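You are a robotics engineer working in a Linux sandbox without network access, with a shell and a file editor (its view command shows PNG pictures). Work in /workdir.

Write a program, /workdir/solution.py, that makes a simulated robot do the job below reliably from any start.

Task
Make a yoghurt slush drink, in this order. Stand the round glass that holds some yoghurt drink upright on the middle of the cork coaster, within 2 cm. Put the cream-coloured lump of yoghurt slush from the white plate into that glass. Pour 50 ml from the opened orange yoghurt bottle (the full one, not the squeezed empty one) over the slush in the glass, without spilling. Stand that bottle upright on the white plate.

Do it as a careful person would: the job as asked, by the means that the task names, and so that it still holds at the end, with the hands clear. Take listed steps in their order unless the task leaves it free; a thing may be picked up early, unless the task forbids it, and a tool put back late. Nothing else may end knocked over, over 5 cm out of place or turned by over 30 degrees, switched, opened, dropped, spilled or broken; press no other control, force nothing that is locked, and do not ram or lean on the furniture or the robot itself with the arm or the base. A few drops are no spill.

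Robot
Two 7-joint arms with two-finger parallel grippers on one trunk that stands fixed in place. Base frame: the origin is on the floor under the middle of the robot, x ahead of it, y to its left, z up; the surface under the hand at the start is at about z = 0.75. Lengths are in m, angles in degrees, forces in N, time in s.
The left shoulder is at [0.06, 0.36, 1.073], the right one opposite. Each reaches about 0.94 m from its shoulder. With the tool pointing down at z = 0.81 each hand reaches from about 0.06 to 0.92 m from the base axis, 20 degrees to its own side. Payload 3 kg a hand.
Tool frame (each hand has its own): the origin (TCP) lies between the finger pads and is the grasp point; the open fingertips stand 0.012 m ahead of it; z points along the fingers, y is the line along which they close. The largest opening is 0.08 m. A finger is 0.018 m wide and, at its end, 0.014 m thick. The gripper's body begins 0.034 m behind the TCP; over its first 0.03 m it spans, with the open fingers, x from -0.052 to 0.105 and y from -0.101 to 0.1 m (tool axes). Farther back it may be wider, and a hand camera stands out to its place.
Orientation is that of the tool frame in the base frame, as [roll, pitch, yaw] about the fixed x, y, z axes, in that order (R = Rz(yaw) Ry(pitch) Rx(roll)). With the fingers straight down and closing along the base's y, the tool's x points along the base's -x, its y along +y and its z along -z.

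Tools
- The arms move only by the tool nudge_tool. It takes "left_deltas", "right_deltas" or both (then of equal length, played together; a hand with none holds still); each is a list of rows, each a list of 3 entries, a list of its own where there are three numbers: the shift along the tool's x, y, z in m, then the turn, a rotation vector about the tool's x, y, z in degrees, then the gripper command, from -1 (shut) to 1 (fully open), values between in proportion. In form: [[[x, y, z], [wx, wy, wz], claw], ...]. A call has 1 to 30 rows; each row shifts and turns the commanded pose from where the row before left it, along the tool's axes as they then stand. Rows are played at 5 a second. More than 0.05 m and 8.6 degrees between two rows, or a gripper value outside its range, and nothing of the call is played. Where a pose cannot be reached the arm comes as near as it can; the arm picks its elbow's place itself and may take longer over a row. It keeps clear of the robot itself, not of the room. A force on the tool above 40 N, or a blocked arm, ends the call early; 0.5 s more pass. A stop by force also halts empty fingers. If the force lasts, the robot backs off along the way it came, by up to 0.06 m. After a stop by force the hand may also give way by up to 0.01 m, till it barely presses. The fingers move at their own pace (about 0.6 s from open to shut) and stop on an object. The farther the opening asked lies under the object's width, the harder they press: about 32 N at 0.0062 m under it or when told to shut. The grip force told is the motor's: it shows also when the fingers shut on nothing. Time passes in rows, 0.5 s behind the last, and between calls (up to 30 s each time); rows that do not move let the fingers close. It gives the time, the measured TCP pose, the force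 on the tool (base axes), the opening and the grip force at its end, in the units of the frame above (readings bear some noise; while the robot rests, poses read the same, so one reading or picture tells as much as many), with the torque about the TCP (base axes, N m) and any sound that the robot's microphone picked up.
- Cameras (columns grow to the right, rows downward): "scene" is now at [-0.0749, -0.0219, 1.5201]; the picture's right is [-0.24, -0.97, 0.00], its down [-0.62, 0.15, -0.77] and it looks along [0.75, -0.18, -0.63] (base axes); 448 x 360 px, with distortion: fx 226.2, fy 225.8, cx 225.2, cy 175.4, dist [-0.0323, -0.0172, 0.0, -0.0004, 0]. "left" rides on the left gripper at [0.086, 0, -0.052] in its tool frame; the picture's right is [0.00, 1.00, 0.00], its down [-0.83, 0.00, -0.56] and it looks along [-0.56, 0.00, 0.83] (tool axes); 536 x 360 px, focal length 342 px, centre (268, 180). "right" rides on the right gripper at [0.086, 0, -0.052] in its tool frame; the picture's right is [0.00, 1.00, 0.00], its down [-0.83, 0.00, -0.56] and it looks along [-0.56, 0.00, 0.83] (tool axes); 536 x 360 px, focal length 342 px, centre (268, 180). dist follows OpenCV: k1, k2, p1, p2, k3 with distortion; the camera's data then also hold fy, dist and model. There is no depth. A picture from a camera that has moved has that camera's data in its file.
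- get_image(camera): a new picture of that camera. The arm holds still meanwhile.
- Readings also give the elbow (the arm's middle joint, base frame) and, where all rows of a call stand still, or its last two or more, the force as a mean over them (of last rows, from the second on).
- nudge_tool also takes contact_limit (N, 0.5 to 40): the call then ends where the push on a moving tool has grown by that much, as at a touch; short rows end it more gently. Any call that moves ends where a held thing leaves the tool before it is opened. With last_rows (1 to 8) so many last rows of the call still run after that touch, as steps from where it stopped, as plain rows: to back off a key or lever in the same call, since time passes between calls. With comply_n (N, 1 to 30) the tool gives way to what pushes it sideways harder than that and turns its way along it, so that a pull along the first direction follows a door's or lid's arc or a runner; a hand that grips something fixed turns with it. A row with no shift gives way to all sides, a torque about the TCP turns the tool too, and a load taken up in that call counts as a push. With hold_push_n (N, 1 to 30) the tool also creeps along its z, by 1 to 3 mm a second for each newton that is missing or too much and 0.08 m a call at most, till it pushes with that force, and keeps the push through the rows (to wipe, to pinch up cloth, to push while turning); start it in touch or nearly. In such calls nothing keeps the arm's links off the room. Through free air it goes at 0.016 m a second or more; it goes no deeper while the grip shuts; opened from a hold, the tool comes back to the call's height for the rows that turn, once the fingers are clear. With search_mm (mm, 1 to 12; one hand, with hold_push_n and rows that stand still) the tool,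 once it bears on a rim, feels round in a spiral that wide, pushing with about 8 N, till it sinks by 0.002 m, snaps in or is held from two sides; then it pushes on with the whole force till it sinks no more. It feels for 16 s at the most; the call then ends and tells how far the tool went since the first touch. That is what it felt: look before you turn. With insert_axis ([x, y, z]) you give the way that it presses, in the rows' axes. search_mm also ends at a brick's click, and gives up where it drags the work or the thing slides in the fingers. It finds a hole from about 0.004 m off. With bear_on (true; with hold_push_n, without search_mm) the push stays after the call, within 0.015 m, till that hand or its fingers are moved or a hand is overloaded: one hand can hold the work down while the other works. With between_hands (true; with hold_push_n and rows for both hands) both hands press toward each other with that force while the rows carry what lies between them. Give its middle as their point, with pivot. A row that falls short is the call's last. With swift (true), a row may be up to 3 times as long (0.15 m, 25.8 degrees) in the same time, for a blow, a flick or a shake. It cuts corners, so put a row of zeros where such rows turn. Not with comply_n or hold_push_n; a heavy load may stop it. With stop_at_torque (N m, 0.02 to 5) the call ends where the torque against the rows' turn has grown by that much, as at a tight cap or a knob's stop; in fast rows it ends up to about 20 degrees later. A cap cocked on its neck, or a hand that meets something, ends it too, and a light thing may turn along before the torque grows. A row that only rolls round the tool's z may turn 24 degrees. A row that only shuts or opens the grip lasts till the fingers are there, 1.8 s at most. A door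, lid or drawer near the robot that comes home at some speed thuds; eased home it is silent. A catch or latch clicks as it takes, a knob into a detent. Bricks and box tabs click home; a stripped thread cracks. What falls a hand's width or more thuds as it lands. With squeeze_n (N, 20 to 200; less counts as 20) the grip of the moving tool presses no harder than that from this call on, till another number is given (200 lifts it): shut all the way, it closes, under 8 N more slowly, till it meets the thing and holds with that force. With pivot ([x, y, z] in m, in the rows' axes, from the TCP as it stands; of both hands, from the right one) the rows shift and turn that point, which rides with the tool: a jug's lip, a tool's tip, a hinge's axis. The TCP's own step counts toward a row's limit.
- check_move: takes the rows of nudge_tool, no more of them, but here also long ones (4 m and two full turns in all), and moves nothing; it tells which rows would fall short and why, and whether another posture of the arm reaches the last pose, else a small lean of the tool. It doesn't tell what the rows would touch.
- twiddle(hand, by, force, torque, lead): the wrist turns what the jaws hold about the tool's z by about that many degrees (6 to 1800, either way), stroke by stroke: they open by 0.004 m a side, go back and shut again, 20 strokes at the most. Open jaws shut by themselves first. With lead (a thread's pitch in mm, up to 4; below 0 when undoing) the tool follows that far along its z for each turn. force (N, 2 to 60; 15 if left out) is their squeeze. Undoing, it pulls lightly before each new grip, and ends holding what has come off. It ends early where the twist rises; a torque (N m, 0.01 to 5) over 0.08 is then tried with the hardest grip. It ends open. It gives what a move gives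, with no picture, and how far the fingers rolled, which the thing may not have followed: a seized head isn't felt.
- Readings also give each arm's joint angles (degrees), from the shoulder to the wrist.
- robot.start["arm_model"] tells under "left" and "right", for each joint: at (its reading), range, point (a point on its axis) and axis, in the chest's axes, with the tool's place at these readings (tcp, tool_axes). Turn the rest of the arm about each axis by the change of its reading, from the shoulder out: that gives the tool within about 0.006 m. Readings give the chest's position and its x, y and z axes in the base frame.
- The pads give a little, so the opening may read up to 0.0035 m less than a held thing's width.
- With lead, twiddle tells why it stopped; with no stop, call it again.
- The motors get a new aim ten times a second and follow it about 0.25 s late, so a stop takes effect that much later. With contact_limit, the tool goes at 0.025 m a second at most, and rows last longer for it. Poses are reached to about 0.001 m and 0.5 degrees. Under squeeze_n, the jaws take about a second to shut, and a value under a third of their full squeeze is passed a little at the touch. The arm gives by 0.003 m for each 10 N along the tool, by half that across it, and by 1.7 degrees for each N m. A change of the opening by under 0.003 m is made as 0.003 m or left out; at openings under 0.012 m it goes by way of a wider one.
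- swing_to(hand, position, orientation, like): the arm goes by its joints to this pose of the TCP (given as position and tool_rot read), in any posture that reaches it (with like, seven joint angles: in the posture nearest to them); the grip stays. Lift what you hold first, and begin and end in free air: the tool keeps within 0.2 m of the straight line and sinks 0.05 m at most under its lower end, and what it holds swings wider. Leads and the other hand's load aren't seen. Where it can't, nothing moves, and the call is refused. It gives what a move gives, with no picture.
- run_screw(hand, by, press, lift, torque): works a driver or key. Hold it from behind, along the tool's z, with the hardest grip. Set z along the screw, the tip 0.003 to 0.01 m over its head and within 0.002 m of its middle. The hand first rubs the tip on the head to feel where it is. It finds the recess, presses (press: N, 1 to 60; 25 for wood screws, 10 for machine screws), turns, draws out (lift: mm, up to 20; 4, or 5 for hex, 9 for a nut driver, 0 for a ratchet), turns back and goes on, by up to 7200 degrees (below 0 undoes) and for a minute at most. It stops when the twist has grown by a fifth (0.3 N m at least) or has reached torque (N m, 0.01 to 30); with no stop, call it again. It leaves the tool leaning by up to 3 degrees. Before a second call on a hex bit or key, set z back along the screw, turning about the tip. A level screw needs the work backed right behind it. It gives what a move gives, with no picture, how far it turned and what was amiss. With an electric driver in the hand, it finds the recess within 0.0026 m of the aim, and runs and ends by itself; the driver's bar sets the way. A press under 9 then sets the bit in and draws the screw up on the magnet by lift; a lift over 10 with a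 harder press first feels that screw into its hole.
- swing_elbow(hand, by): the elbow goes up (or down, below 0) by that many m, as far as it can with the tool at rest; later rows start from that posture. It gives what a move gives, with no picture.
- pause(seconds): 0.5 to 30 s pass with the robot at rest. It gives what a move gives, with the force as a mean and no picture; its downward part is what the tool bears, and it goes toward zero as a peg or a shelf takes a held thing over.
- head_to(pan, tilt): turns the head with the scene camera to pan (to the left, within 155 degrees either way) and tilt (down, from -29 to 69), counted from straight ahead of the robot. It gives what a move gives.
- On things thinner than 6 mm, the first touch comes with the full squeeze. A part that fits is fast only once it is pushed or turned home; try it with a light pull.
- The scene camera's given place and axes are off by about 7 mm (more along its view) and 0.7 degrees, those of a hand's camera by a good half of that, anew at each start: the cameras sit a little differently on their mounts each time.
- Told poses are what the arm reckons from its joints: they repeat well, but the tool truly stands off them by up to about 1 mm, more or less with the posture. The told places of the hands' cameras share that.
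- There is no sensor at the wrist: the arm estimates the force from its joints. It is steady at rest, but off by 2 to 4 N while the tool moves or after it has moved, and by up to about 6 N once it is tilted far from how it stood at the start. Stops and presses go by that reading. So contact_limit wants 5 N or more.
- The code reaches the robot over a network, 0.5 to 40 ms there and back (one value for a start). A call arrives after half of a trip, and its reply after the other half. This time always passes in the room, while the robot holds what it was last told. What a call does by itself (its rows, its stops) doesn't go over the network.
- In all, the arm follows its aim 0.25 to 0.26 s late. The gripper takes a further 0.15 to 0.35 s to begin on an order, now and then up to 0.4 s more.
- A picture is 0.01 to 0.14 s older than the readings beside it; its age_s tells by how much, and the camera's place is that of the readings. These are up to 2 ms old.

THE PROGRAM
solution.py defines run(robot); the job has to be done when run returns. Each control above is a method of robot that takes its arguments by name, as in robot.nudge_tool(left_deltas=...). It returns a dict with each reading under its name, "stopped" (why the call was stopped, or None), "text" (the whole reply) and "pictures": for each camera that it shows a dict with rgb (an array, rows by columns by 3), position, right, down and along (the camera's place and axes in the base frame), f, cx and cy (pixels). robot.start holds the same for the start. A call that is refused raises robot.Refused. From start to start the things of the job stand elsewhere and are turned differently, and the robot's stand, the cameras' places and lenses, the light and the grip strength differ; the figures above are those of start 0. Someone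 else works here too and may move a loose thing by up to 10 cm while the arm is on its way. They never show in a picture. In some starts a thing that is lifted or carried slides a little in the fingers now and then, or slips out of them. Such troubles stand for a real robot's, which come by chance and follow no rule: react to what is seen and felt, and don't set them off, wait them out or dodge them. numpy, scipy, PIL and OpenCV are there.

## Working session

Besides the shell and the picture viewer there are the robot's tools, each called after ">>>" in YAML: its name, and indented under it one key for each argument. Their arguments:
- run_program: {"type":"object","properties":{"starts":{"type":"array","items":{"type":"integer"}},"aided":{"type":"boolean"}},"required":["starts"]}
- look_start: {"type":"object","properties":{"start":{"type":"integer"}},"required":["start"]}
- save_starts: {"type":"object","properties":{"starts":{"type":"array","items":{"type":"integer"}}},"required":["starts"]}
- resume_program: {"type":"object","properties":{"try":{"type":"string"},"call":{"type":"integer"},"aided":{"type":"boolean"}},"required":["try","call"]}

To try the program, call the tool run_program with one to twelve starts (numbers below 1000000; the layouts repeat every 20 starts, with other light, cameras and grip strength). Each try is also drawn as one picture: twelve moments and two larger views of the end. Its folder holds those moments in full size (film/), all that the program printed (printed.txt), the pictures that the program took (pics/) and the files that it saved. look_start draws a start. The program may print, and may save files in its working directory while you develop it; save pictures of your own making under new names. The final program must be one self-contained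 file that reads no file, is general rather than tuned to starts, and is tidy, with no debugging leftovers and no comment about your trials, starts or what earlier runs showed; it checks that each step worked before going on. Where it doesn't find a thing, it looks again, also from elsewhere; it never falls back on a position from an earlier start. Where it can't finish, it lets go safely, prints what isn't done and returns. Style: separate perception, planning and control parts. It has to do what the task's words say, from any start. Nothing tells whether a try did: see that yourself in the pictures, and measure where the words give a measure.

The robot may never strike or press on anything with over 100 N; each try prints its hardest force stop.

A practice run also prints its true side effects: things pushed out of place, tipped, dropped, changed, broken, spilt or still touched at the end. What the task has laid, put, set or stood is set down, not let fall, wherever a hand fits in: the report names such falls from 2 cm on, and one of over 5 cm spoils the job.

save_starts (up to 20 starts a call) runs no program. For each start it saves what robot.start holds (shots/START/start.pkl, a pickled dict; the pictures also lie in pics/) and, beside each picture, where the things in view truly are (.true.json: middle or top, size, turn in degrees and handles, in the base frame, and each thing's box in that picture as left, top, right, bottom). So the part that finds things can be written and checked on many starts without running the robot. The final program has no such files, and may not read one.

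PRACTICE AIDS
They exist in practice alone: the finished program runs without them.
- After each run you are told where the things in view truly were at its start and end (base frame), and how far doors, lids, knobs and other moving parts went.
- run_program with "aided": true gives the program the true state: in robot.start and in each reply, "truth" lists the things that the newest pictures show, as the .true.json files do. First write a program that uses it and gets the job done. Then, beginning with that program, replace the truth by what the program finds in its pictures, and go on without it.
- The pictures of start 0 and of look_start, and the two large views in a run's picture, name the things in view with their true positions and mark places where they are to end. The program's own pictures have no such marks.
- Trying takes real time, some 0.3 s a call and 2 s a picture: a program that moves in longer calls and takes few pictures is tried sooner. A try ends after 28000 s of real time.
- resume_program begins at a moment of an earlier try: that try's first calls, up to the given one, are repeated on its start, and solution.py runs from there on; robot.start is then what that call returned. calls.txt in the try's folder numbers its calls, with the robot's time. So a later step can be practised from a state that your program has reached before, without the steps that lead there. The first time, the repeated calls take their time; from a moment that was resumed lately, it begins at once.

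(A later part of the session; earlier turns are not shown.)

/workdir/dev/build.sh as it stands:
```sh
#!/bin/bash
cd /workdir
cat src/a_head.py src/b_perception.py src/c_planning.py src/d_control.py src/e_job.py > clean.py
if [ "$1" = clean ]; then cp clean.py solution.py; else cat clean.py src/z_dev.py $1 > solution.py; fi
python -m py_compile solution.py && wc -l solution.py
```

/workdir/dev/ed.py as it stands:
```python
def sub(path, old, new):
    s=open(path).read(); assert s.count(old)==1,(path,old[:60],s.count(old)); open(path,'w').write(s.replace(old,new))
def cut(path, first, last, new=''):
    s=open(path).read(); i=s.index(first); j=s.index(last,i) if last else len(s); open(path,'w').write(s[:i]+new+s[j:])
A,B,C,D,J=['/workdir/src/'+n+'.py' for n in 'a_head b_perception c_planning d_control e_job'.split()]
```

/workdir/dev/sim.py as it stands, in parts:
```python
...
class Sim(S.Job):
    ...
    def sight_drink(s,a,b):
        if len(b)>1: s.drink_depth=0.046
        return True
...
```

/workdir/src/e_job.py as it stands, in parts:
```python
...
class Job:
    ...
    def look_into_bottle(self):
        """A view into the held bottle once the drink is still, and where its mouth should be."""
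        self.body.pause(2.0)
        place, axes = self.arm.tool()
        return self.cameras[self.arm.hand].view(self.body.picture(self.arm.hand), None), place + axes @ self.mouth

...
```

```bash
cd /workdir; cat src/c_planning.py
```

```text
# ======================================================================================
# Planning
# ======================================================================================

HEADINGS = tuple(np.arange(-180.0, 180.0, 15.0))
MAX_TILT = 80.0


class World:
    """Where the things of the job stand, and how far any point is from all the rest."""

    CORNER = np.array([-0.1, -0.9, TABLE])
    CELL = np.array([0.005, 0.005, 0.01])
    CELLS = (260, 370, 56)
    TRUNK_RADIUS = 0.16

    def __init__(self, feet, points):
        self.feet = feet
        self.marks = cKDTree(points[:, :2])
        self.back = np.percentile(points[:, 0], 99.5)
        points = points[points[:, 2] > TABLE + 0.014]
        for kind, foot in feet.items():
            beside = np.linalg.norm((points - foot)[:, :2], axis=1) > kind.radius + 0.015
            points = points[beside | (points[:, 2] > foot[2] + kind.height + 0.04)]
        for reach, count in ((0.012, 15), (0.05, 40)):
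            points = points[cKDTree(points).query(points, [count])[0][:, 0] < reach]
        cells = np.rint((points - self.CORNER) / self.CELL).astype(int)
        cells = cells[np.all((cells >= 0) & (cells < self.CELLS), 1)]
        tops = np.full(self.CELLS[:2], -1)
        np.maximum.at(tops, (cells[:, 0], cells[:, 1]), cells[:, 2])
        free = np.arange(self.CELLS[2]) > tops[..., None]
        self.distance = ndimage.distance_transform_edt(free, self.CELL).astype(np.float32)

    def seat(self, place):
        """The height at which a thing stands at this place."""
        return TABLE + max(kind.seat * (gap(self.feet[kind], place) < kind.radius) for kind in (COASTER, PLATE))

    def seat_on(self, kind):
        return self.feet[kind] + kind.seat * UP

    def open_place(self):
        """The barest place on the table between the plate, the coaster and the bottle."""
        corners = (PLATE, COASTER, BOTTLE)
        shares = np.array([(a, b, 20 - a - b) for a in range(21) for b in range(21 - a)]) / 20
        places = shares @ [self.feet[kind][:2] for kind in corners]
        rooms = [np.linalg.norm(places - self.feet[kind][:2], axis=1) - kind.radius for kind in corners]
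        return np.r_[places[np.min(rooms + [self.marks.query(places)[0]], 0).argmax()], TABLE]

    def clearance(self, centres, radii, ignore=()):
        """The least gap between each set of balls and the things around."""
        cells = np.moveaxis((centres - self.CORNER) / self.CELL, -1, 0)
        gaps = ndimage.map_coordinates(self.distance, cells, order=1, mode="nearest")
        gaps = np.minimum(gaps, np.linalg.norm(centres[..., :2], axis=-1) - self.TRUNK_RADIUS)
        gaps = np.minimum(gaps, self.back - centres[..., 0])
        for kind in GRIPS:
            if kind in self.feet and kind not in ignore:
                offsets = centres - self.feet[kind]
                beside = np.maximum(np.linalg.norm(offsets[..., :2], axis=-1) - kind.radius, 0)
                gaps = np.minimum(gaps, np.hypot(beside, np.maximum(offsets[..., 2] - kind.height, 0)))
        return (gaps - radii).min(-1)


class Kinematics:
    """An arm's joints and links, for many postures at once."""

    def __init__(self, start, hand):
        model = start["arm_model"][hand]
        chest, origin = np.array(start["chest axes"]), np.array(start["chest position"])
        self.zero = np.array(model["at"])
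        self.low, self.high = np.array(model["range"]).T
        self.points = np.array(model["point"]) @ chest + origin
        axes = np.array(model["axis"]) @ chest
        self.axes = axes / np.linalg.norm(axes, axis=1, keepdims=True)
        self.tcp = np.array(model["tcp"]) @ chest + origin
        self.tool = Rotation.from_matrix((np.array(model["tool_axes"]) @ chest).T).as_matrix()

    def forward(self, joints):
        """The tool's place and axes, and each joint's point and axis."""
        turn, shift = np.eye(3)[None], np.zeros((len(joints), 3))
        points, axes = [], []
        for point, axis, angles in zip(self.points, self.axes, np.radians(joints - self.zero).T):
            points.append(turn @ point + shift)
            turn = turn @ Rotation.from_rotvec(angles[:, None] * axis).as_matrix()
            axes.append(turn @ axis)
            shift = points[-1] - turn @ point
        return turn @ self.tcp + shift, turn @ self.tool, np.stack(points, 1), np.stack(axes, 1)

    def follow(self, joints, poses):
        """Go on to nearby poses with little motion of the joints. Gives joints, misses and joint points."""
        goal, middle, half = tool_axes(poses), (self.low + self.high) / 2, (self.high - self.low) / 2
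        for rounds_left in range(3, -1, -1):
            place, tool, points, axes = self.forward(joints)
            miss = np.c_[poses[:, :3] - place, 0.15 * np.cross(tool, goal, axis=1).sum(2)]
            if not rounds_left:
                return joints, np.linalg.norm(miss, axis=1), points
            jacobian = np.concatenate([np.cross(axes, place[:, None] - points), 0.3 * axes], 2)
            shy = -0.1 * (rounds_left == 3) * ((joints - middle) / half) ** 7
            needed = (miss - np.einsum("nj,njk->nk", shy, jacobian))[..., None]
            step = jacobian @ np.linalg.solve(jacobian.transpose(0, 2, 1) @ jacobian + 2e-4 * np.eye(6), needed)
            joints = np.clip(joints + np.degrees(np.clip(shy + step[..., 0], -0.5, 0.5)), self.low, self.high)

    def margin(self, joints):
        return np.minimum(joints - self.low, self.high - joints).min(-1)


def hand_balls(opening):
    """Balls [x, y, z, radius] in the tool's frame that cover the hand."""
    fingers = [(0, side * (opening / 2 + y), z, radius) for side in (-1, 1)
               for y, z, radius in ((0.007, 0.003, 0.011), (0.012, -0.012, 0.013), (0.015, -0.026, 0.013))]
    palm = [(0, y, z, radius) for y in np.linspace(-0.078, 0.078, 6) for z, radius in ((-0.056, 0.026), (-0.08, 0.033))]
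    camera = [(0.092, 0, -0.067, 0.027), (0.06, 0, -0.08, 0.025), (-0.04, 0, -0.067, 0.028)]
    wrist = [(0, 0, -0.12, 0.055), (0, 0.06, -0.13, 0.035), (0, -0.06, -0.13, 0.035), (0, 0, -0.165, 0.06),
             (0, 0, -0.21, 0.06)]
    return np.array(fingers + palm + camera + wrist)


def between(paths, reach=0.04, turn=12.0):
    """Paths [path, pose, 5] with more poses filled in, so that no step is longer than given."""
    parts = [paths[:, :1]]
    for first, last in zip(np.moveaxis(paths[:, :-1], 1, 0), np.moveaxis(paths[:, 1:], 1, 0)):
        step = last - first
        count = int(np.ceil(max(np.linalg.norm(step[:, :3], axis=1).max() / reach, abs(step[:, 3:]).max() / turn)))
        parts.append(first[:, None] + step[:, None] * np.linspace(0, 1, count + 1)[1:, None])
    return np.concatenate(parts, 1)


def raised(pose, by):
    return pose + np.r_[by * UP, 0, 0]


def look_pose(point, heading, pitch, distance=0.24, slant=30.0):
    """A pose from which the hand's camera sees a point from above, looking back by no more than slant."""
    pose = np.r_[np.zeros(3), heading, pitch]
    sight = direction(heading, min(pitch + CAMERA_PITCH - 6, 90 + slant))
    pose[:3] = point - distance * sight - tool_axes(pose) @ CAMERA_PLACE
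    return pose


def grasp_poses(grip, foot, heading, pitch):
    """Where to look at a thing from, where the fingers are just over it, and where they grasp it."""
    grasp = np.r_[foot + grip.height * UP, heading, pitch]
    slope = max(pitch, 65)
    rise = grip.kind.height - grip.height + FINGERTIP + 0.02
    over = grasp - np.r_[direction(heading, slope) * rise / np.sin(np.radians(slope)), 0, 0]
    return look_pose(foot + grip.kind.height * UP, heading, min(pitch, 100)), over, grasp


def pick_leg(grip, foot, heading, pitch):
    look, over, grasp = grasp_poses(grip, foot, heading, pitch)
    return np.array([look, over, grasp, raised(grasp, 0.04)])


def stand_leg(grip, foot, heading, pitch):
    look, over, down = grasp_poses(grip, foot, heading, pitch)
    return np.array([raised(down, 0.065), raised(down, 0.04), down, over, look])


def drop_in_leg(glass, heading, pitch):
    """Bring the fingertips down to the rim of the glass, and leave again."""
    rim = glass + GLASS.height * UP
    low, look = np.r_[rim + (FINGERTIP + 0.003) * UP, heading, pitch], look_pose(rim, heading, pitch, 0.19)
    return np.array([look, raised(low, 0.05), low, raised(low, 0.03), look])


def dip_leg(glass, heading, pitch):
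    """Bring the fingertips down into the glass, onto the floating slush, and leave again."""
    look, near, low, *_ = drop_in_leg(glass, heading, pitch)
    return np.array([look, near, low, raised(low, -0.044), near, look])


def pour_pose(glass, mouth, heading, pitch, tilt):
    """The pose that holds the bottle tilted, its lip inside the rim and its wall just clear of it.

    The mouth is given in the tool's frame; at the tilt 0 the bottle hangs upright beside the glass.
    """
    inset, angle = 0.018, np.radians(max(tilt, 1))
    height = min(0.075, (inset * np.cos(angle) + 0.002) / np.sin(angle))
    back = GLASS.profile[-1][0] - np.interp(tilt, [0, 18], [-0.03, inset])
    lip = glass + (GLASS.height + height) * UP - back * direction(heading)
    pose = np.r_[np.zeros(3), heading, pitch + tilt]
    pose[:3] = lip - BOTTLE.radius * direction(heading, tilt) - tool_axes(pose) @ mouth
    return pose


def pour_leg(glass, mouth, heading, pitch, tilt):
    poses = [pour_pose(glass, mouth, heading, pitch, angle) for angle in (0, 18, 40, tilt, 40, 18, 0)]
    return np.array([raised(poses[0], 0.05)] + poses)


def nominal_mouth(pitch):
    """Where the mouth of a freshly grasped bottle is in the tool's frame."""
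    return (BOTTLE.height - GRIPS[BOTTLE].height) * UP @ tool_axes(np.r_[np.zeros(3), 0, pitch])


def bottle_holds(depth):
    """Millilitres in the upright bottle when the drink stands at a depth under its lip."""
    depths = np.linspace(depth, BOTTLE.height - BOTTLE_BORE[0][1], 200)
    return 1e6 * np.ptp(depths) * np.pi * np.mean(bore_at(depths) ** 2)


def bottle_keeps(tilt):
    """Millilitres that stay in the bottle at a tilt."""
    depths = np.linspace(0, BOTTLE.height - BOTTLE_BORE[0][1], 200)
    radii = bore_at(depths)
    shores = np.clip((radii[0] - depths / np.tan(np.radians(tilt))) / radii, -1, 1)
    return 1e6 * np.ptp(depths) * np.mean(radii ** 2 * (np.arccos(shores) - shores * np.sqrt(1 - shores ** 2)))


def tilt_that_keeps(millilitres):
    tilts = np.arange(MAX_TILT, 0, -1)
    return float(np.interp(millilitres, [bottle_keeps(tilt) for tilt in tilts], tilts))


@dataclass(frozen=True)
class Stage:
    """A stretch of work: leg(heading, pitch) gives its poses. With a load the tool keeps its pitch."""
    leg: object
    target: Kind = None
    load: Grip = None
    pitches: tuple = ()
    headings: tuple = HEADINGS


@dataclass(frozen=True, eq=False)
class Plan:
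    """A heading and a pitch for each stage, and the path through all of them."""
    cost: float
    choices: np.ndarray
    path: np.ndarray

    @property
    def route(self):
        """The way to the first stage."""
        return self.path[1:4]


class Planner:
    """Chooses headings, pitches and heights that keep the arm within its range and clear of things."""

    HEIGHTS = (0.0, 0.13, 0.17, 0.22, 0.28, 0.36, 0.45)
    ROOM = 0.03
    BEAM = 90

    def __init__(self, start, world):
        self.world = world
        self.arms = {hand: Kinematics(start, hand) for hand in HANDS}

    def plans(self, hand, pose, joints, stages):
        """All good ways for a hand through the stages, best first."""
        paths, choices, joints, costs = pose[None, None], np.zeros((1, 0, 2)), joints[None], np.zeros(1)
        for stage in stages:
            parents, options, legs, leg_costs = self._options(stage, paths[:, -1])
            if not len(parents):
                return []
            routes, route_costs = self._routes(stage, paths[parents, -1], legs[:, 0])
            joints, arm_costs = self._track(hand, stage, joints[parents], np.hstack([routes, legs]))
            costs = costs[parents] + leg_costs + route_costs + arm_costs
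            kept = [index for index in np.argsort(costs)[:self.BEAM] if np.isfinite(costs[index])]
            if not kept:
                return []
            paths = np.hstack([paths[parents], routes[:, 1:], legs[:, 1:]])[kept]
            choices = np.hstack([choices[parents], options[:, None]])[kept]
            joints, costs = joints[kept], costs[kept]
        return [Plan(*fields) for fields in zip(costs, choices, paths)]

    def _crowding(self, clearance):
        return np.where(clearance > 0.002, 3 * ramp(clearance, self.ROOM, 0) ** 2, np.inf)

    def _clearance(self, stage, paths, ignore=()):
        """The least gap between the hand with its load and the things around, along each path."""
        poses = between(paths, 0.03, 15)
        balls = hand_balls(OPEN)
        centres = poses[..., None, :3] + balls[:, :3] @ np.swapaxes(tool_axes(poses), -1, -2)
        clearance = self.world.clearance(centres, balls[:, 3], ignore)
        if stage.load:
            kind = stage.load.kind
            axis = direction(poses[..., 3], poses[..., 4] - poses[:, :1, 4] - 90)
            heights = np.linspace(0.7 * kind.radius, kind.height - 0.7 * kind.radius, 3) - stage.load.height
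            centres = poses[..., None, :3] + heights[:, None] * axis[..., None, :]
            clearance = np.minimum(clearance, self.world.clearance(centres, kind.radius, tuple(ignore) + (kind,)))
        return clearance.min(1)

    def _options(self, stage, ends):
        """The clear legs of a stage, paired with the paths that they can follow and turned either way round."""
        pitches = np.unique(ends[:, 4]) if stage.load else stage.pitches
        choices = np.array(list(itertools.product(stage.headings, pitches)))
        legs = np.array([stage.leg(heading, pitch) for heading, pitch in choices])
        costs = self._crowding(self._clearance(stage, legs, (stage.target,)))
        if not stage.load:
            costs += abs(choices[:, 1] - pitches[0]) / 60
        laps = 360 * (np.round(ends[:, 3] / 360)[:, None, None] + np.array([-1, 0, 1]))
        usable = (abs(choices[:, 0, None] + laps - ends[:, 3, None, None]) < 280) & np.isfinite(costs)[:, None]
        if stage.load:
            usable &= (choices[:, 1] == ends[:, 4, None])[..., None]
        parents, chosen, lap = np.nonzero(usable)
        choices, legs = choices[chosen], legs[chosen]
        choices[:, 0] += laps[parents, 0, lap]
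        legs[..., 3] += laps[parents, 0, lap, None]
        return parents, choices, legs, costs[chosen]

    def _routes(self, stage, starts, goals):
        """Up, across and down between poses, no higher than needed."""
        best, costs = np.zeros((len(starts), 4, 5)), np.full(len(starts), np.inf)
        ignore = (stage.load.kind,) if stage.load else ()
        for height in self.HEIGHTS:
            todo = np.flatnonzero(costs > height)
            if not len(todo):
                break
            routes = np.stack([starts, starts, goals, goals], 1)[todo]
            routes[:, 1:3, 2] = np.maximum(routes[:, 1:3, 2], TABLE + height)
            at_start = self._clearance(stage, routes[:, :1], ignore)
            allowance = np.maximum(0.008 - at_start, 0)
            new_costs = self._crowding(self._clearance(stage, routes, ignore) + allowance) + height
            better = new_costs <= costs[todo]
            best[todo[better]], costs[todo[better]] = routes[better], new_costs[better]
        return best, costs

    def _track(self, hand, stage, joints, paths):
        """Follow paths with the arm's model. Gives the joints at their ends and what they cost."""
        arm = self.arms[hand]
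        misses, margins, clearances, travel = [], [], [], 0.0
        for poses in np.moveaxis(between(paths, 0.06, 15), 1, 0)[1:]:
            previous = joints
            joints, miss, points = arm.follow(joints, poses)
            forearm = points[:, 5, None] + np.linspace(0, 1, 6)[:, None] * (points[:, 3] - points[:, 5])[:, None]
            clearances.append(np.minimum(self.world.clearance(forearm, 0.075, (stage.load and stage.load.kind,)),
                                         forearm[..., 2].min(1) - TABLE - 0.075))
            misses.append(miss)
            margins.append(arm.margin(joints))
            travel = travel + abs(joints - previous).sum(1)
        costs = 2 * ramp(np.min(margins, 0), 25, 0) ** 2 + self._crowding(np.min(clearances, 0)) + travel / 1500
        return joints, np.where(np.max(misses, 0) < 0.003, costs, np.inf)
```

```bash
cd /workdir; cat src/d_control.py; cat src/z_dev.py; ls -la /tmp/s3.txt; tail -5 /tmp/s3.txt
```

```text
# ======================================================================================
# Control
# ======================================================================================

class Setback(Exception):
    """Something went otherwise than planned, and the step has to be taken up again."""


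@dataclass(frozen=True)
class Pace:
    """Top speed, acceleration and turning speed of a move."""
    speed: float
    acceleration: float
    turning: float


BRISK = Pace(0.22, 0.7, 40.0)
GENTLE = Pace(0.14, 0.25, 30.0)
POURING = Pace(0.14, 0.25, 17.0)
ROW_TIME = 0.2
MAX_ROWS = 30


class Body:
    """The robot's calls and its newest readings."""

    def __init__(self, robot):
        self.robot, self.reading = robot, robot.start

    def nudge(self, hand, rows, **options):
        self.reading = self.robot.nudge_tool(**{hand + "_deltas": rows}, **options)
        return self.reading["stopped"]

    def pause(self, seconds):
        self.reading = self.robot.pause(seconds=seconds)

    def picture(self, hand):
        return self.robot.get_image(camera=hand)["pictures"][hand]

    def would_reach(self, hand, rows):
        reply = self.robot.check_move(**{hand + "_deltas": rows})
        return not any("would fall short" in key for key in reply)


class Arm:
    """Moves one hand along poses and works its fingers."""

    def __init__(self, body, hand):
        self.body, self.hand = body, hand
        self.claw = 1.0
        place, axes = self.tool()
        heading = np.degrees(np.arctan2(axes[0, 1], -axes[1, 1]))
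        pitch = np.degrees(np.arctan2(-axes[2, 2], axes[:, 2] @ direction(heading)))
        self.pose = np.r_[place, heading, pitch]

    def tool(self):
        return read_tool(self.body.reading, self.hand)

    @property
    def joints(self):
        return np.array(self.body.reading[self.hand + "_joint angles"])

    @property
    def opening(self):
        return self.body.reading[self.hand + "_grip_width"]

    def rows(self, poses):
        """Rows that lead from the measured pose through these poses."""
        place, axes = self.tool()
        rows = []
        for pose, goal in zip(poses, tool_axes(poses)):
            turn = Rotation.from_matrix(axes.T @ goal).as_rotvec(degrees=True)
            rows.append([(axes.T @ (pose[:3] - place)).tolist(), turn.tolist(), self.claw])
            place, axes = pose[:3], goal
        return rows

    def can_follow(self, path):
        """Ask the robot whether the arm reaches along a path, as far as one question goes."""
        poses = between(path[None], 0.5, 60)[0]
        steps = abs(np.diff(poses, axis=0))
        fits = (np.cumsum(np.linalg.norm(steps[:, :3], axis=1)) < 3.9) & (np.cumsum(steps[:, 3:].sum(1)) < 700)
        return self.body.would_reach(self.hand, self.rows(poses[1:][fits][:MAX_ROWS]))

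    def sweep(self, poses, pace):
        """Move through poses in one smooth go, or in several if it takes long."""
        path = np.vstack([self.pose, poses])
        steps = np.diff(path, axis=0)
        lengths = np.linalg.norm(steps[:, :3], axis=1)
        times = np.r_[0, np.cumsum(np.maximum(lengths / pace.speed, np.hypot(*steps[:, 3:].T) / pace.turning))]
        parts = int(np.pi / 2 * times[-1] / (MAX_ROWS * ROW_TIME)) + 1
        duration = max(np.pi / 2 * times[-1] / parts, np.pi * np.sqrt(lengths.sum() / parts / (2 * pace.acceleration)))
        eased = (1 - np.cos(np.linspace(0, np.pi, int(duration / ROW_TIME) + 2)[1:])) / 2
        for part in range(parts):
            self._play(np.array([np.interp((part + eased) * times[-1] / parts, times, values) for values in path.T]).T)

    def go(self, poses, pace):
        """Move to each pose in turn, coming to rest at each."""
        for pose in np.atleast_2d(poses):
            if abs(pose - self.pose).max() > 2e-4:
                self.sweep([pose], pace)

    def feel_toward(self, pose, step=0.002, force=6.0):
        """Creep straight to a pose. Tells whether something was touched on the way."""
        count = min(MAX_ROWS, int(np.linalg.norm((pose - self.pose)[:3]) / step) + 1)
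        return self._play(np.linspace(self.pose, pose, count + 1)[1:], contact_limit=force)

    def _play(self, poses, **options):
        stopped = self.body.nudge(self.hand, self.rows(poses), **options)
        place, axes = self.tool()
        turns = Rotation.from_matrix(axes.T @ tool_axes(poses)).magnitude()
        misses = np.linalg.norm(poses[:, :3] - place, axis=1) + 0.2 * turns
        if not stopped and misses[-1] < 0.015:
            self.pose = poses[-1]
            return False
        self.pose = np.r_[place, poses[misses.argmin(), 3:]]
        if stopped and "contact_limit" in options:
            return True
        raise Setback(f"the {self.hand} arm did not get through a move ({stopped or 'it fell short'})")

    def _set_fingers(self, claw, **options):
        self.claw = claw
        self.body.nudge(self.hand, [[[0, 0, 0], [0, 0, 0], claw]] * 3, **options)
        for _ in range(6):
            before = self.opening
            self.body.pause(0.5)
            if abs(self.opening - before) < 0.0005:
                break

    def close(self, force):
        self._set_fingers(-1.0, squeeze_n=force)

    def open(self):
        self._set_fingers(1.0)




# ---- development hooks
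import pickle as _pk, time as _time, traceback as _tb
_logf = open('log.txt', 'w')
_T = {}
_KEY={GLASS:'round glass',COASTER:'coaster',PLATE:'side plate',LUMP:'lump of yoghurt slush',BOTTLE:'opened yoghurt bottle'}
np.set_printoptions(precision=3, suppress=True, linewidth=220)
def _log(*a): print(*a, file=_logf, flush=True)
_J = []
def _wrap(cls, name, after):
    f = getattr(cls, name)
    def g(self, *a, **k):
        t = _time.process_time()
        r = f(self, *a, **k)
        after(self, r, a, _time.process_time() - t)
        return r
    setattr(cls, name, g)
_N = [0]
def _picture(self, hand):
    r = self.robot.get_image(camera=hand); _N[0] += 1
    _T.update({t['name']: t for t in r.get('truth', [])})
    j = _J[0]
    _pk.dump(dict(pic=r['pictures'][hand], hand=hand, truth=dict(_T), read={k: v for k, v in self.reading.items() if k not in ('pictures', 'truth', 'arm_model')},
                  load=j.load and j.load.kind.name, feet=j.world and {k.name: v for k, v in j.world.feet.items()}, by=[f.name for f in _tb.extract_stack()[-6:-1]]), open(f'p{_N[0]:02d}.pkl', 'wb'))
    return r['pictures'][hand]
Body.picture = _picture
def _err(kind, foot):
    t = _T.get(_KEY[kind]); return ((foot - np.array(t['centre']))[:2] * 1e3).round(1) if t else ''
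_wrap(Job, '__init__', lambda s, r, a, t: (_J.append(s), _pk.dump(s.start, open('start.pkl', 'wb'))))
_wrap(World, '__init__', lambda s, r, a, t: (_pk.dump(({k.name: v for k, v in a[0].items()}, a[1]), open('world.pkl', 'wb')), _log('world', {k.name: (v, _err(k, v)) for k, v in s.feet.items()}, 'back', s.back)))
_wrap(Job, 'spot', lambda s, r, a, t: _log(f'  p{_N[0]} spot', a[0].name, a[2], r and (round(r.score, 2), r.foot, _err(a[0], r.foot))))
_wrap(Planner, 'plans', lambda s, r, a, t: _log(f'  plans {a[0]} n={len(r)} {t:.1f}s', r and round(r[0].cost, 2)))
_wrap(Arm, 'can_follow', lambda s, r, a, t: r or _log('  check fails', s.hand, a[0][3:, 3].round(), _CK[0]))
_CK = [0]
def _would(self, hand, rows):
    reply = self.robot.check_move(**{hand + "_deltas": rows}); _CK[0] = (len(rows), reply['text'][:200])
    return not any("would fall short" in key for key in reply)
Body.would_reach = _would
_wrap(Job, 'best_plan', lambda s, r, a, t: _log('PLAN', s.arm.hand, r and (float(round(r.cost, 2)), r.choices.tolist(), 'z', r.route[:, 2]), _time.strftime('%H:%M:%S')))
def _nudged(s, r, a, t):
    h = a[0]; q = s.reading
    _log(f"    t{q['time_s']} {h[0]} n{len(a[1])}", q[h + '_position'], 'w', q[h + '_grip_width'], 'F', q[h + '_ft_force'], 'q', np.round(q[h + '_joint angles']).astype(int).tolist(), (r or '')[:110], *[v for k, v in q.items() if 'sound' in k or 'heard' in k])
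_wrap(Body, 'nudge', _nudged)
_wrap(Job, 'check_grip', lambda s, r, a, t: _log(f'MEASURE p{_N[0]} mouth', (s.mouth - nominal_mouth(s.arm.pose[4])) * 1e3, f'{t:.1f}s'))
def _spy(name):
    f = globals()[name]
    def g(*a):
        r = f(*a); _log(f'MEASURE p{_N[0]}', name, r); return r
    globals()[name] = g
for _n in ('find_level', 'shows_sloshing', 'shows_slush', 'find_mouth'): _spy(_n)
_wrap(Job, 'gauge', lambda s, r, a, t: _log(f'MEASURE p{_N[0]} gauge {s.drink_depth * 1e3:.1f} fill {s.fill:.1f} tilt {tilt_that_keeps(s.fill - 50):.1f}'))
-rw-r--r-- 1 agent agent 1086 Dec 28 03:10 /tmp/s3.txt
                                            ~~~~~~~~~~~~~~~~~^^^^^^^^^^^^^^^
  File "/workdir/clean.py", line 901, in picture
    return self.robot.get_image(camera=hand)["pictures"][hand]
           ^^^^^^^^^^^^^^^^^^^^
AttributeError: 'Fake' object has no attribute 'get_image'
```

```bash
cd /workdir; cat src/e_job.py
```

```text
# ======================================================================================
# The job
# ======================================================================================

SURVEY_HEIGHT = TABLE + 0.45
SURVEY_STATIONS = {
    "left": ((0.42, 0.48, 72), (0.66, 0.46, 82), (0.66, 0.20, 82)),
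    "right": ((0.42, -0.12, 72), (0.66, -0.16, 82))}
PARKING = {"left": np.array([0.36, 0.56, SURVEY_HEIGHT]), "right": np.array([0.36, -0.56, SURVEY_HEIGHT])}


class Job:
    """Takes the steps of the job in their order, checks each, and takes it up again after a setback."""

    def __init__(self, robot):
        self.start = robot.start
        self.body = Body(robot)
        self.arms = {hand: Arm(self.body, hand) for hand in HANDS}
        self.cameras = {hand: HandCamera(robot.start, hand) for hand in HANDS}
        self.world = self.planner = None
        self.arm = None
        self.load = None
        self.safe_place = self.let_go_over = None
        self.lump_in = False
        self.gauge_headings = HEADINGS
        self.mouth = None
        self.drink_depth = None
        self.fill = None
        self.pouring_over = False
        self.dips = 0
        self.at_rest = False

    # ---- the order of the work

    def work(self):
        self.survey()
        step = self.next_step()
        for _ in range(40):
            if not step:
                return
            try:
                step()
                step = self.next_step()
            except Setback as setback:
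                print(f"Trying again: {setback}.")
                step = self.recover
            except NoWay as no_way:
                if not self.load:
                    raise
                print(f"Taking another grip: {no_way}.")
                step = self.put_back
        raise Failure("there were too many setbacks")

    def next_step(self):
        held = self.load and self.load.kind
        if held is GLASS:
            return lambda: self.stand_on(COASTER)
        if held is LUMP:
            return self.put_lump_in
        if self.load is BOTTLE_FROM_ABOVE:
            return self.put_back
        if held is BOTTLE:
            return (lambda: self.stand_on(PLATE)) if self.pouring_over else self.pour
        if not self.lump_in and LUMP not in self.world.feet:
            return self.check_lump
        if not self.stands_on(GLASS, COASTER, 0.018 if self.lump_in else 0.007):
            return lambda: self.pick(GRIPS[GLASS], [self.standing(GRIPS[GLASS], self.world.seat_on(COASTER))])
        if self.fill is None:
            return lambda: self.with_room(self.gauge)
        if not self.lump_in:
            return lambda: self.pick(GRIPS[LUMP], [self.dropping_in()])
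        if not (self.pouring_over and self.stands_on(BOTTLE, PLATE, 0.03)):
            return lambda: self.with_room(self.fetch_bottle)
        return None if self.at_rest else self.settle

    def stands_on(self, kind, base, within):
        feet = self.world.feet if self.world else {}
        return kind in feet and gap(feet[kind], feet[base]) < within

    @property
    def poured(self):
        return self.fill - bottle_holds(self.drink_depth) if self.fill else 0.0

    def left_undone(self):
        steps = {
            "stand the glass on the coaster": self.stands_on(GLASS, COASTER, 0.02),
            "put the slush into the glass": self.lump_in,
            f"pour {PORTION_ML:.0f} ml ({self.poured:.0f} ml were measured)": abs(self.poured - PORTION_ML) < 7,
            "stand the bottle on the plate": self.stands_on(BOTTLE, PLATE, 0.04),
            "let the drink come to rest": self.at_rest}
        return [step for step, done in steps.items() if not done]

    # ---- looking

    def survey(self):
        """Look over the table with both hands' cameras: find the things of the job and map all others."""
        for arm in self.arms.values():
            arm.go([np.r_[arm.pose[:2], SURVEY_HEIGHT, arm.pose[3:]], np.r_[PARKING[arm.hand], arm.pose[3:]]], BRISK)
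        views, points = [], []
        for shift in (0.0, 0.05):
            for hand in HANDS:
                for first, middle, last in self.survey_with(self.arms[hand], shift):
                    views += [first, middle, last]
                    points.append(stereo_points(middle, [first, last]))
            feet = {kind: agree([find(view, kind, TABLE) for view in views]) for kind in KINDS if kind is not LUMP}
            if feet[PLATE] is not None:
                feet[LUMP] = agree([find(view, LUMP, TABLE + PLATE.seat, feet[PLATE], PLATE.radius) for view in views])
            missing = [kind.name for kind in KINDS if feet.get(kind) is None]
            if not missing:
                self.world = World(feet, np.vstack(points))
                self.planner = Planner(self.start, self.world)
                return
        raise Failure("the " + " and the ".join(missing) + " could not be found")

    def survey_with(self, arm, shift):
        """Three views, close together, from each of a hand's stations."""
        home, pictures = arm.pose, []
        for x, y, pitch in SURVEY_STATIONS[arm.hand]:
            for dx, dy in ((0, 0), (0, -0.06), (-0.06, -0.06)):
                arm.go(np.r_[x + dx - shift, y + dy - 2 * shift, SURVEY_HEIGHT, home[3], pitch], BRISK)
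                pictures.append(self.body.picture(arm.hand))
        arm.go(home, BRISK)
        camera = self.cameras[arm.hand]
        camera.calibrate(pictures)
        views = [camera.view(picture) for picture in pictures]
        return list(zip(views[::3], views[1::3], views[2::3]))

    def view(self, kind):
        """A new view of a thing, without what may hide a part of it: the load, and the things that stand on it."""
        feet = {other: foot for other, foot in self.world.feet.items() if kind.seat and other in GRIPS}
        if self.load:
            feet[self.load.kind] = self.arm.tool()[0] - (self.load.height + 0.003) * UP
        blockers = [other.hull(foot) for other, foot in feet.items()]
        return self.cameras[self.arm.hand].view(self.body.picture(self.arm.hand), self.arm.opening, blockers)

    def spot(self, kind, view, within):
        """Look for a thing around the place where it was last seen."""
        last, cover = self.world.feet[kind], 0.4 if kind.seat else 0.65
        sighting = find(view, kind, last[2], last, within, cover)
        if sighting and not kind.seat and abs(self.world.seat(sighting.foot) - last[2]) > 0.001:
            sighting = find(view, kind, self.world.seat(sighting.foot), sighting.foot, 0.02, cover)
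        return sighting

    def confirm(self, kind):
        """Take a thing's exact place from a new view, and give that view. Search if it isn't where it was."""
        view = self.view(kind)
        sighting = self.spot(kind, view, 0.015)
        if not (sighting and sighting.score > 0.4):
            self.search(kind, self.world.feet[kind])
            raise Setback(f"the {kind.name} was not seen where it was expected")
        self.world.feet[kind] = sighting.foot
        return view

    def recheck(self, kind, retreat):
        """Make sure from close by that a thing is still in its place; else back off."""
        sighting = self.spot(kind, self.view(kind), 0.012)
        if not (sighting and sighting.score > 0.25 and gap(sighting.foot, self.world.feet[kind]) < 0.007):
            self.go(retreat)
            raise Setback(f"the {kind.name} was not seen in its place from close by")

    def search(self, kind, around):
        """Look for a thing from several places around the one where it should be."""
        self.world.feet[kind] = around
        sightings = []
        for dx, dy in ((0, 0), (0, 1), (0, -1), (-1, 0), (1, 0), (-1, 2), (-1, -2), (1, 2), (1, -2), (-2, 0), (2, 0)):
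            point = around + [0.09 * dx, 0.09 * dy, kind.height]
            stage = Stage(lambda heading, pitch: look_pose(point, heading, pitch, 0.34)[None], None, self.load,
                          (self.arm.pose[4], 80))
            plan = self.best_plan([stage])
            if plan:
                self.go(plan.route)
                sightings.append(self.spot(kind, self.view(kind), 0.3))
                foot = agree(sightings)
                if foot is not None:
                    self.world.feet[kind] = foot
                    return
        raise Failure(f"the {kind.name} could not be found again")

    # ---- getting there

    @staticmethod
    def standing(grip, foot):
        return Stage(lambda heading, pitch: stand_leg(grip, foot, heading, pitch), grip.kind, grip)

    def dropping_in(self):
        return Stage(lambda heading, pitch: drop_in_leg(self.world.feet[GLASS], heading, pitch), GLASS, GRIPS[LUMP])

    def pouring(self):
        glass, tilt = self.world.feet[GLASS], tilt_that_keeps(self.fill - 1.3 * PORTION_ML)
        return Stage(lambda heading, pitch: pour_leg(glass, nominal_mouth(pitch), heading, pitch, tilt),
                     GLASS, GRIPS[BOTTLE])

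    def plans(self, arm, stages):
        return self.planner.plans(arm.hand, arm.pose, arm.joints, stages)

    def best_plan(self, stages):
        """The best plan that the robot says it can follow, or None. After a no, unlike plans are tried first."""
        plans, refused = self.plans(self.arm, stages), []
        while plans and len(refused) < 15:
            plan = min(plans, key=lambda one: one.cost + sum(np.mean(one.choices == no.choices) for no in refused))
            if self.arm.can_follow(plan.path):
                return plan
            plans.remove(plan)
            refused.append(plan)
        return None

    def arms_for(self, stages):
        """The arms that could do these stages, best first."""
        if self.load:
            return [self.arm]
        plans = {arm: self.plans(arm, stages) for arm in self.arms.values()}
        able = [arm for arm in plans if plans[arm]]
        return sorted(able, key=lambda arm: plans[arm][0].cost + 0.3 * (arm is not self.arm))

    def set_out(self, stages):
        """Go to where the first stage begins. Gives its heading and pitch."""
        for arm in self.arms_for(stages):
            if self.arm not in (None, arm):
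                self.park()
            self.arm = arm
            plan = self.best_plan(stages) or (self.load and self.best_plan(stages[:1]))
            if plan:
                self.go(plan.route)
                return plan.choices[0]
        raise NoWay(f"no clear way was found to work with the {stages[0].target.name}")

    def park(self):
        stage = Stage(lambda heading, pitch: np.r_[PARKING[self.arm.hand], heading, pitch][None], pitches=(90,))
        plan = self.best_plan([stage])
        self.go(plan.route if plan else np.r_[self.arm.pose[:2], SURVEY_HEIGHT, self.arm.pose[3:]])

    def go(self, poses):
        for pose in np.atleast_2d(poses):
            self.arm.go(pose, GENTLE if self.load else BRISK)
            if self.load and not self.holds(self.load):
                raise Setback(f"the {self.load.kind.name} slipped out of the fingers")

    # ---- taking and putting down

    def holds(self, grip):
        return abs(self.arm.opening - grip.width) < 0.008

    def below(self, place):
        """Where a thing comes to stand under a place."""
        return np.r_[place[:2], self.world.seat(place)]

    def let_go(self):
        self.load, self.let_go_over = None, self.below(self.arm.pose)
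        self.arm.open()

    def recover(self):
        """After a setback, bring an empty hand up. If it has lost its load, find where that has come to stand."""
        self.body.pause(1.5)
        lost = self.load and self.load.kind
        if lost and self.holds(self.load):
            return
        if lost:
            self.let_go()
        if lost in (GLASS, BOTTLE):
            self.world.feet[lost] = self.let_go_over
        self.go(raised(self.arm.pose, max(0.0, TABLE + 0.17 - self.arm.pose[2])))
        self.arm.open()
        if lost in (GLASS, BOTTLE):
            self.search(lost, self.let_go_over)

    def pick(self, grip, later_stages):
        kind = grip.kind

        def leg(heading, pitch):
            return pick_leg(grip, self.world.feet[kind], heading, pitch)

        heading, pitch = self.set_out([Stage(leg, kind, None, grip.pitches)] + later_stages)
        self.confirm(kind)
        look, over, grasp, lifted = leg(heading, pitch)
        self.go(over)
        self.recheck(kind, look)
        touched = self.arm.feel_toward(grasp, 0.004, 8.0)
        if not touched:
            self.arm.close(grip.force)
        if touched or not self.holds(grip):
            self.arm.open()
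            self.go([over, look])
            raise Setback(f"the fingers did not get hold of the {kind.name}")
        self.load, self.safe_place, self.mouth = grip, self.world.feet.pop(kind), nominal_mouth(pitch)
        self.go(lifted)

    def stand_on(self, base):
        kind = self.load.kind
        heading, pitch = self.set_out([self.standing(self.load, self.world.seat_on(base))])
        self.confirm(base)
        leg = stand_leg(self.load, self.world.seat_on(base), heading, pitch)
        self.go(leg[1])
        self.recheck(base, leg[0])
        self.set_down(leg)
        self.confirm(kind)
        self.confirm(base)

    def set_down(self, leg):
        """Lower the load till it stands, let go and draw back."""
        _, near, down, over, look = leg
        self.go(near)
        for _ in range(4):
            height = self.arm.pose[2]
            touched = self.arm.feel_toward(raised(down, -0.012))
            if not touched or self.arm.pose[2] < down[2] + 0.003 or self.arm.pose[2] > height - 0.002:
                break
        self.world.feet[self.load.kind] = self.below(down)
        self.let_go()
        self.go([raised(over, max(0.0, self.arm.pose[2] - down[2])), look])

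    def put_lump_in(self):
        heading, pitch = self.set_out([self.dropping_in()])
        self.confirm(GLASS)
        look, near, low, clear, _ = drop_in_leg(self.world.feet[GLASS], heading, pitch)
        self.go(near)
        self.recheck(GLASS, look)
        self.arm.feel_toward(low)
        self.let_go()
        self.go([clear, look])

    def check_lump(self):
        """The lump has left the fingers: see whether it is in the glass, and if not, find where it lies."""
        rim = self.world.feet[GLASS] + GLASS.height * UP
        if gap(self.let_go_over, rim) < GLASS.radius + LUMP.radius:
            self.set_out([Stage(lambda heading, pitch: look_pose(rim, heading, pitch)[None], GLASS, None, (90, 98))])
            self.lump_in = shows_slush(self.confirm(GLASS), self.world.feet[GLASS])
        if not self.lump_in:
            self.search(LUMP, self.let_go_over)

    # ---- pouring

    def with_room(self, step):
        """Take a step with the bottle. If it is too hemmed in for that, take it from above to stand it in the open."""
        try:
            step()
        except NoWay:
            place = self.world.open_place()
            self.pick(BOTTLE_FROM_ABOVE, [self.standing(BOTTLE_FROM_ABOVE, place)])
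            self.safe_place = place

    def gauge(self):
        """See how full the bottle is. Where glare hides the drink, the next look is from another side."""
        mouth = self.world.feet[BOTTLE] + BOTTLE.height * UP
        stage = Stage(lambda heading, pitch: look_pose(mouth, heading, pitch, 0.17, 45)[None], BOTTLE, None,
                      (107,), self.gauge_headings)
        heading, _ = self.set_out([stage])
        self.drink_depth = gauge_bottle(self.view(BOTTLE), mouth)
        if self.drink_depth is None:
            others = [other for other in self.gauge_headings if direction(other) @ direction(heading) < 0.9]
            self.gauge_headings = others or HEADINGS
            self.search(BOTTLE, self.world.feet[BOTTLE])
            raise Setback("the drink in the bottle could not be seen")
        self.fill = bottle_holds(self.drink_depth)

    def fetch_bottle(self):
        pouring = [] if self.pouring_over else [self.pouring()]
        self.pick(GRIPS[BOTTLE], pouring + [self.standing(GRIPS[BOTTLE], self.world.seat_on(PLATE))])

    def pour(self):
        """Tilt the bottle just so far that the portion runs out; add to it if the level shows that it fell short."""
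        heading, pitch = self.set_out([self.pouring(), self.standing(self.load, self.world.seat_on(PLATE))])
        self.confirm(GLASS)
        above = self.arm.pose
        self.go(pour_pose(self.world.feet[GLASS], self.mouth, heading, pitch, 0))
        self.check_grip()
        self.recheck(GLASS, above)
        rest = self.fill - PORTION_ML
        for _ in range(3):
            tipped = self.tip(heading, pitch, tilt_that_keeps(rest))
            depth = find_level(*self.look_into_bottle())
            self.drink_depth = depth or self.drink_depth
            if self.poured > 0.85 * PORTION_ML or (tipped and not depth):
                break
            if tipped:
                rest -= min(PORTION_ML - self.poured, 0.4 * PORTION_ML)
        self.pouring_over = True

    def look_into_bottle(self):
        """A view into the held bottle once the drink is still, and where its mouth should be."""
        self.body.pause(2.0)
        place, axes = self.arm.tool()
        return self.cameras[self.arm.hand].view(self.body.picture(self.arm.hand), None), place + axes @ self.mouth

    def check_grip(self):
        """See where the bottle's mouth is in the hand. If the bottle has slid far, stand it down for a new grip."""
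        mouth = find_mouth(*self.look_into_bottle(), self.drink_depth)
        if mouth is not None:
            place, axes = self.arm.tool()
            self.mouth = (mouth - place) @ axes
            if mouth[2] - place[2] < BOTTLE.height - self.load.height - 0.009:
                self.put_back()
                raise Setback("the bottle has slid in the fingers")

    def tip(self, heading, pitch, tilt):
        """Tilt the bottle over the glass, let it run, and right it again. Tells whether the tilt was reached."""
        def poses(first, last):
            return [pour_pose(self.world.feet[GLASS], self.mouth, heading, pitch, angle)
                    for angle in np.linspace(first, last, 30)]

        try:
            self.arm.sweep(poses(0, 18), GENTLE)
            self.arm.sweep(poses(18, tilt), POURING)
            self.body.pause(2.5)
        except Setback as setback:
            print(f"Breaking off the pour: {setback}.")
        reached = self.arm.pose[4] - pitch
        self.arm.sweep(poses(reached, 0), GENTLE)
        if not self.holds(self.load):
            raise Setback("the bottle slipped out of the fingers")
        return reached > tilt - 1

    # ---- ending

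    def settle(self):
        """See whether the drink has come to rest. If the slush keeps rocking in it, steady it with the fingertips."""
        def leg(heading, pitch):
            return dip_leg(self.world.feet[GLASS], heading, pitch)

        heading, pitch = self.set_out([Stage(leg, GLASS, None, (90,))])
        self.body.pause(2.0)
        first = self.confirm(GLASS)
        self.body.pause(0.5)
        self.at_rest = not shows_sloshing(first, self.view(GLASS), self.world.feet[GLASS])
        if self.at_rest:
            return
        if self.dips == 4:
            raise Failure("the slush does not come to rest")
        self.dips += 1
        look, near, low, deep, *_ = leg(heading, pitch)
        self.arm.close(GRIPS[LUMP].force)
        self.go(low)
        if not self.arm.feel_toward(deep, 0.004):
            self.body.pause(4.0)
        self.arm.feel_toward(raised(self.arm.pose, 0.01), 0.001)
        self.go([near, look])
        self.arm.open()

    def put_back(self):
        """Stand the load in its safe place or, if there is no way there, straight below."""
        plan = self.best_plan([self.standing(self.load, self.safe_place)])
        if plan:
            self.go(plan.route)
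        foot = self.safe_place if plan else self.below(self.arm.pose)
        self.set_down(stand_leg(self.load, foot, *self.arm.pose[3:]))

    def finish(self):
        """Put back whatever is still held, and bring the hand clear."""
        if self.load:
            self.put_back()
        if self.arm:
            self.park()


def run(robot):
    job = Job(robot)
    for part in (job.work, job.finish):
        try:
            part()
        except Exception as trouble:
            print(f"Stopped: {trouble}.")
    undone = job.left_undone()
    print("Not done: " + "; ".join(undone) + "." if undone else f"Done; {job.poured:.0f} ml were poured.")
```

```bash
cd /workdir; cat /tmp/s3.txt; cat dev/sim.py; dev/build.sh; ls runs 2>/dev/null | tail -5; ls
```

```text
Traceback (most recent call last):
  File "/workdir/dev/sim.py", line 73, in <module>
    j,robot,err,moved,dt=trial(s,run,i if mode=='m' else None)
                         ~~~~~^^^^^^^^^^^^^^^^^^^^^^^^^^^^^^^^
  File "/workdir/dev/sim.py", line 65, in trial
    try: j.work(); j.finish()
         ~~~~~~^^
  File "/workdir/clean.py", line 1040, in work
    step()
    ~~~~^^
  File "/workdir/clean.py", line 1362, in pour
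    self.check_grip()
    ~~~~~~~~~~~~~~~^^
  File "/workdir/clean.py", line 1383, in check_grip
    mouth = find_mouth(*self.look_into_bottle(), self.drink_depth)
                        ~~~~~~~~~~~~~~~~~~~~~^^
  File "/workdir/clean.py", line 1379, in look_into_bottle
    return self.cameras[self.arm.hand].view(self.body.picture(self.arm.hand), None), place + axes @ self.mouth
                                            ~~~~~~~~~~~~~~~~~^^^^^^^^^^^^^^^
  File "/workdir/clean.py", line 901, in picture
    return self.robot.get_image(camera=hand)["pictures"][hand]
           ^^^^^^^^^^^^^^^^^^^^
AttributeError: 'Fake' object has no attribute 'get_image'
from dl import *
import json,time,io,contextlib
from scipy.spatial.transform import Rotation as R
K={k.name:k for k in S.KINDS}
def layout(s):
    T={}
    for f in glob.glob(f'/workdir/shots/{s}/pics/*.true.json'):
        d=json.load(open(f)); d=d if isinstance(d,list) else d.get('things',d)
        for t in d: T[t['name']]=t
    F={k:np.r_[T[n]['centre'][:2],0.75] for k,n in ((S.PLATE,'side plate'),(S.GLASS,'round glass'),(S.COASTER,'coaster'),(S.BOTTLE,'opened yoghurt bottle'))}
    F[S.LUMP]=F[S.PLATE]+[0,0,0.006]
    return F
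def cloud(run,plate):
    feet,p=L(run+'/world.pkl')
    for n,foot in feet.items():
        k=K[n]; p=p[(np.linalg.norm((p-foot)[:,:2],axis=1)>k.radius+0.015)|(p[:,2]>foot[2]+k.height+0.04)]
    return p-feet['plate']+plate
class Fake:
    Refused=RuntimeError
    def __init__(s,start):
        s.start=start; s.r=dict(start); s.k={h:S.Kinematics(start,h) for h in S.HANDS}; s.t=0; s.width=0.08; s.worst=0
    def nudge_tool(s,**kw):
        h='left' if 'left_deltas' in kw else 'right'
        p,a=S.read_tool(s.r,h); q=np.array(s.r[h+'_joint angles'],float)[None]; s.r=dict(s.r)
        for d,w,c in kw[h+'_deltas']:
            assert np.linalg.norm(d)<0.0501 and np.linalg.norm(w)<8.61,(d,w)
            p=p+a@d; a=a@R.from_rotvec(w,degrees=True).as_matrix(); s.t+=0.2
            hd=np.degrees(np.arctan2(a[0,1],-a[1,1])); pt=np.degrees(np.arctan2(-a[2,2],a[:,2]@S.direction(hd)))
            q,m,_=s.k[h].follow(q,np.r_[p,hd,pt][None]); s.worst=max(s.worst,m[0])
        s.t+=0.5
        s.r.update({h+'_position':p,h+'_tool_rot':R.from_matrix(a).as_euler('xyz',degrees=True),h+'_joint angles':q[0],'stopped':None})
        return s.r
    def pause(s,seconds): s.t+=seconds; return s.r
    def check_move(s,**kw): return {}
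class Sim(S.Job):
    def __init__(s,robot,F,pts): super().__init__(robot); s.F,s.pts,s.log=F,pts,[]
    def survey(s):
        for arm in s.arms.values():
            arm.go([np.r_[arm.pose[:2],S.SURVEY_HEIGHT,arm.pose[3:]],np.r_[S.PARKING[arm.hand],arm.pose[3:]]],S.BRISK)
        for h,arm in s.arms.items():
            home=arm.pose
            for x,y,pt in S.SURVEY_STATIONS[h]: arm.go(np.r_[x,y,S.SURVEY_HEIGHT,home[3],pt],S.BRISK)
            arm.go(home,S.BRISK)
        s.world=S.World(dict(s.F),s.pts); s.planner=S.Planner(s.start,s.world)
    def view(s,k): return None
    def confirm(s,k): pass
    def recheck(s,k,r): pass
    def holds(s,g): return True
    def sight_drink(s,a,b):
        if len(b)>1: s.drink_depth=0.046
        return True
    def best_plan(s,st):
        p=super().best_plan(st)
        s.log.append((st[0].target and st[0].target.name[:3],s.arm.hand[0],p and round(float(p.cost),1),p and p.choices[0].astype(int).tolist(),st[0].pitches==S.BOTTLE_FROM_ABOVE.pitches))
        return p
S.gauge_bottle=lambda *a:0.007; S.shows_slush=lambda *a:True; S.shows_sloshing=lambda *a:False
def trial(s,run,seed=None):
    F=layout(s); pts=cloud(run,F[S.PLATE]); moved=''
    if seed is not None:
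        rng=np.random.default_rng(seed); tall=S.cKDTree(pts[pts[:,2]>0.764][:,:2])
        for _ in range(200):
            k=(S.GLASS,S.COASTER,S.BOTTLE,S.BOTTLE)[rng.integers(4)]; f=F[k]+S.direction(rng.uniform(0,360))*rng.uniform(0.05,0.1)
            if tall.query(f[:2])[0]>k.radius+0.015 and f[0]>0.29 and all(S.gap(f,F[o])>k.radius+o.radius+0.015 for o in F if o is not k): F[k]=f; moved=f'{k.name} {f[:2].round(2)}'; break
    robot=Fake(L(f'shots/{s}/start.pkl')); j=Sim(robot,F,pts); err=''; t=time.time()
    try: j.work(); j.finish()
    except S.Failure as e: err=str(e)
    return j,robot,err,moved,time.time()-t
if __name__=='__main__':
    runs=sorted(os.path.dirname(f) for f in glob.glob('runs/0[12]*/world.pkl'))
    mode,n0,n1=sys.argv[1],int(sys.argv[2]),int(sys.argv[3])
    for i in range(n0,n1):
        s=i%20; run=runs[(i*7+i//20)%len(runs)]
        j,robot,err,moved,dt=trial(s,run,i if mode=='m' else None)
        top=sum(x[4] for x in j.log); worst=max((x for x in j.log if x[2]),key=lambda x:x[2],default=())
        print(i,s,run[5:],moved,f't{robot.t:.0f} cpu{dt:.0f} miss{robot.worst*1e3:.0f}','TOP'*top,worst[:4],'FAIL '+err+str(j.log[-1:]) if err else '',flush=True)
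1512 solution.py
031_start106
031_start109
031_start113
031_start116
031_start118
__pycache__
clean.py
dev
pics
runs
shots
solution.py
src
start0
tools_summary.py
```

```bash
cd /workdir; python - <<'E'
import sys; sys.path.insert(0,'dev')
from ed import *
sub('dev/sim.py',"""    def sight_drink(s,a,b):
        if len(b)>1: s.drink_depth=0.046
        return True
""","""    def look_into_bottle(s): return None,None
""")
sub('dev/sim.py',"S.gauge_bottle=lambda *a:0.007;","S.find_mouth=lambda *a:None; S.find_level=lambda *a:0.046; S.gauge_bottle=lambda *a:0.007;")
E
nohup python dev/sim.py m 39 100 > /tmp/s3.txt 2>&1 &
sleep 45; cat /tmp/s3.txt
```

```text
39 19 018_start16 opened bottle [0.78 0.14] t156 cpu12 miss0  ('gla', 'r', 1.4, [210, 103]) 
40 0 020_start26 opened bottle [0.72 0.16] t146 cpu14 miss0  ('gla', 'r', 1.3, [240, 95]) 
41 1 017_start12 opened bottle [0.79 0.01] t165 cpu11 miss0  ('ope', 'r', 1.7, [45, 30]) 
```

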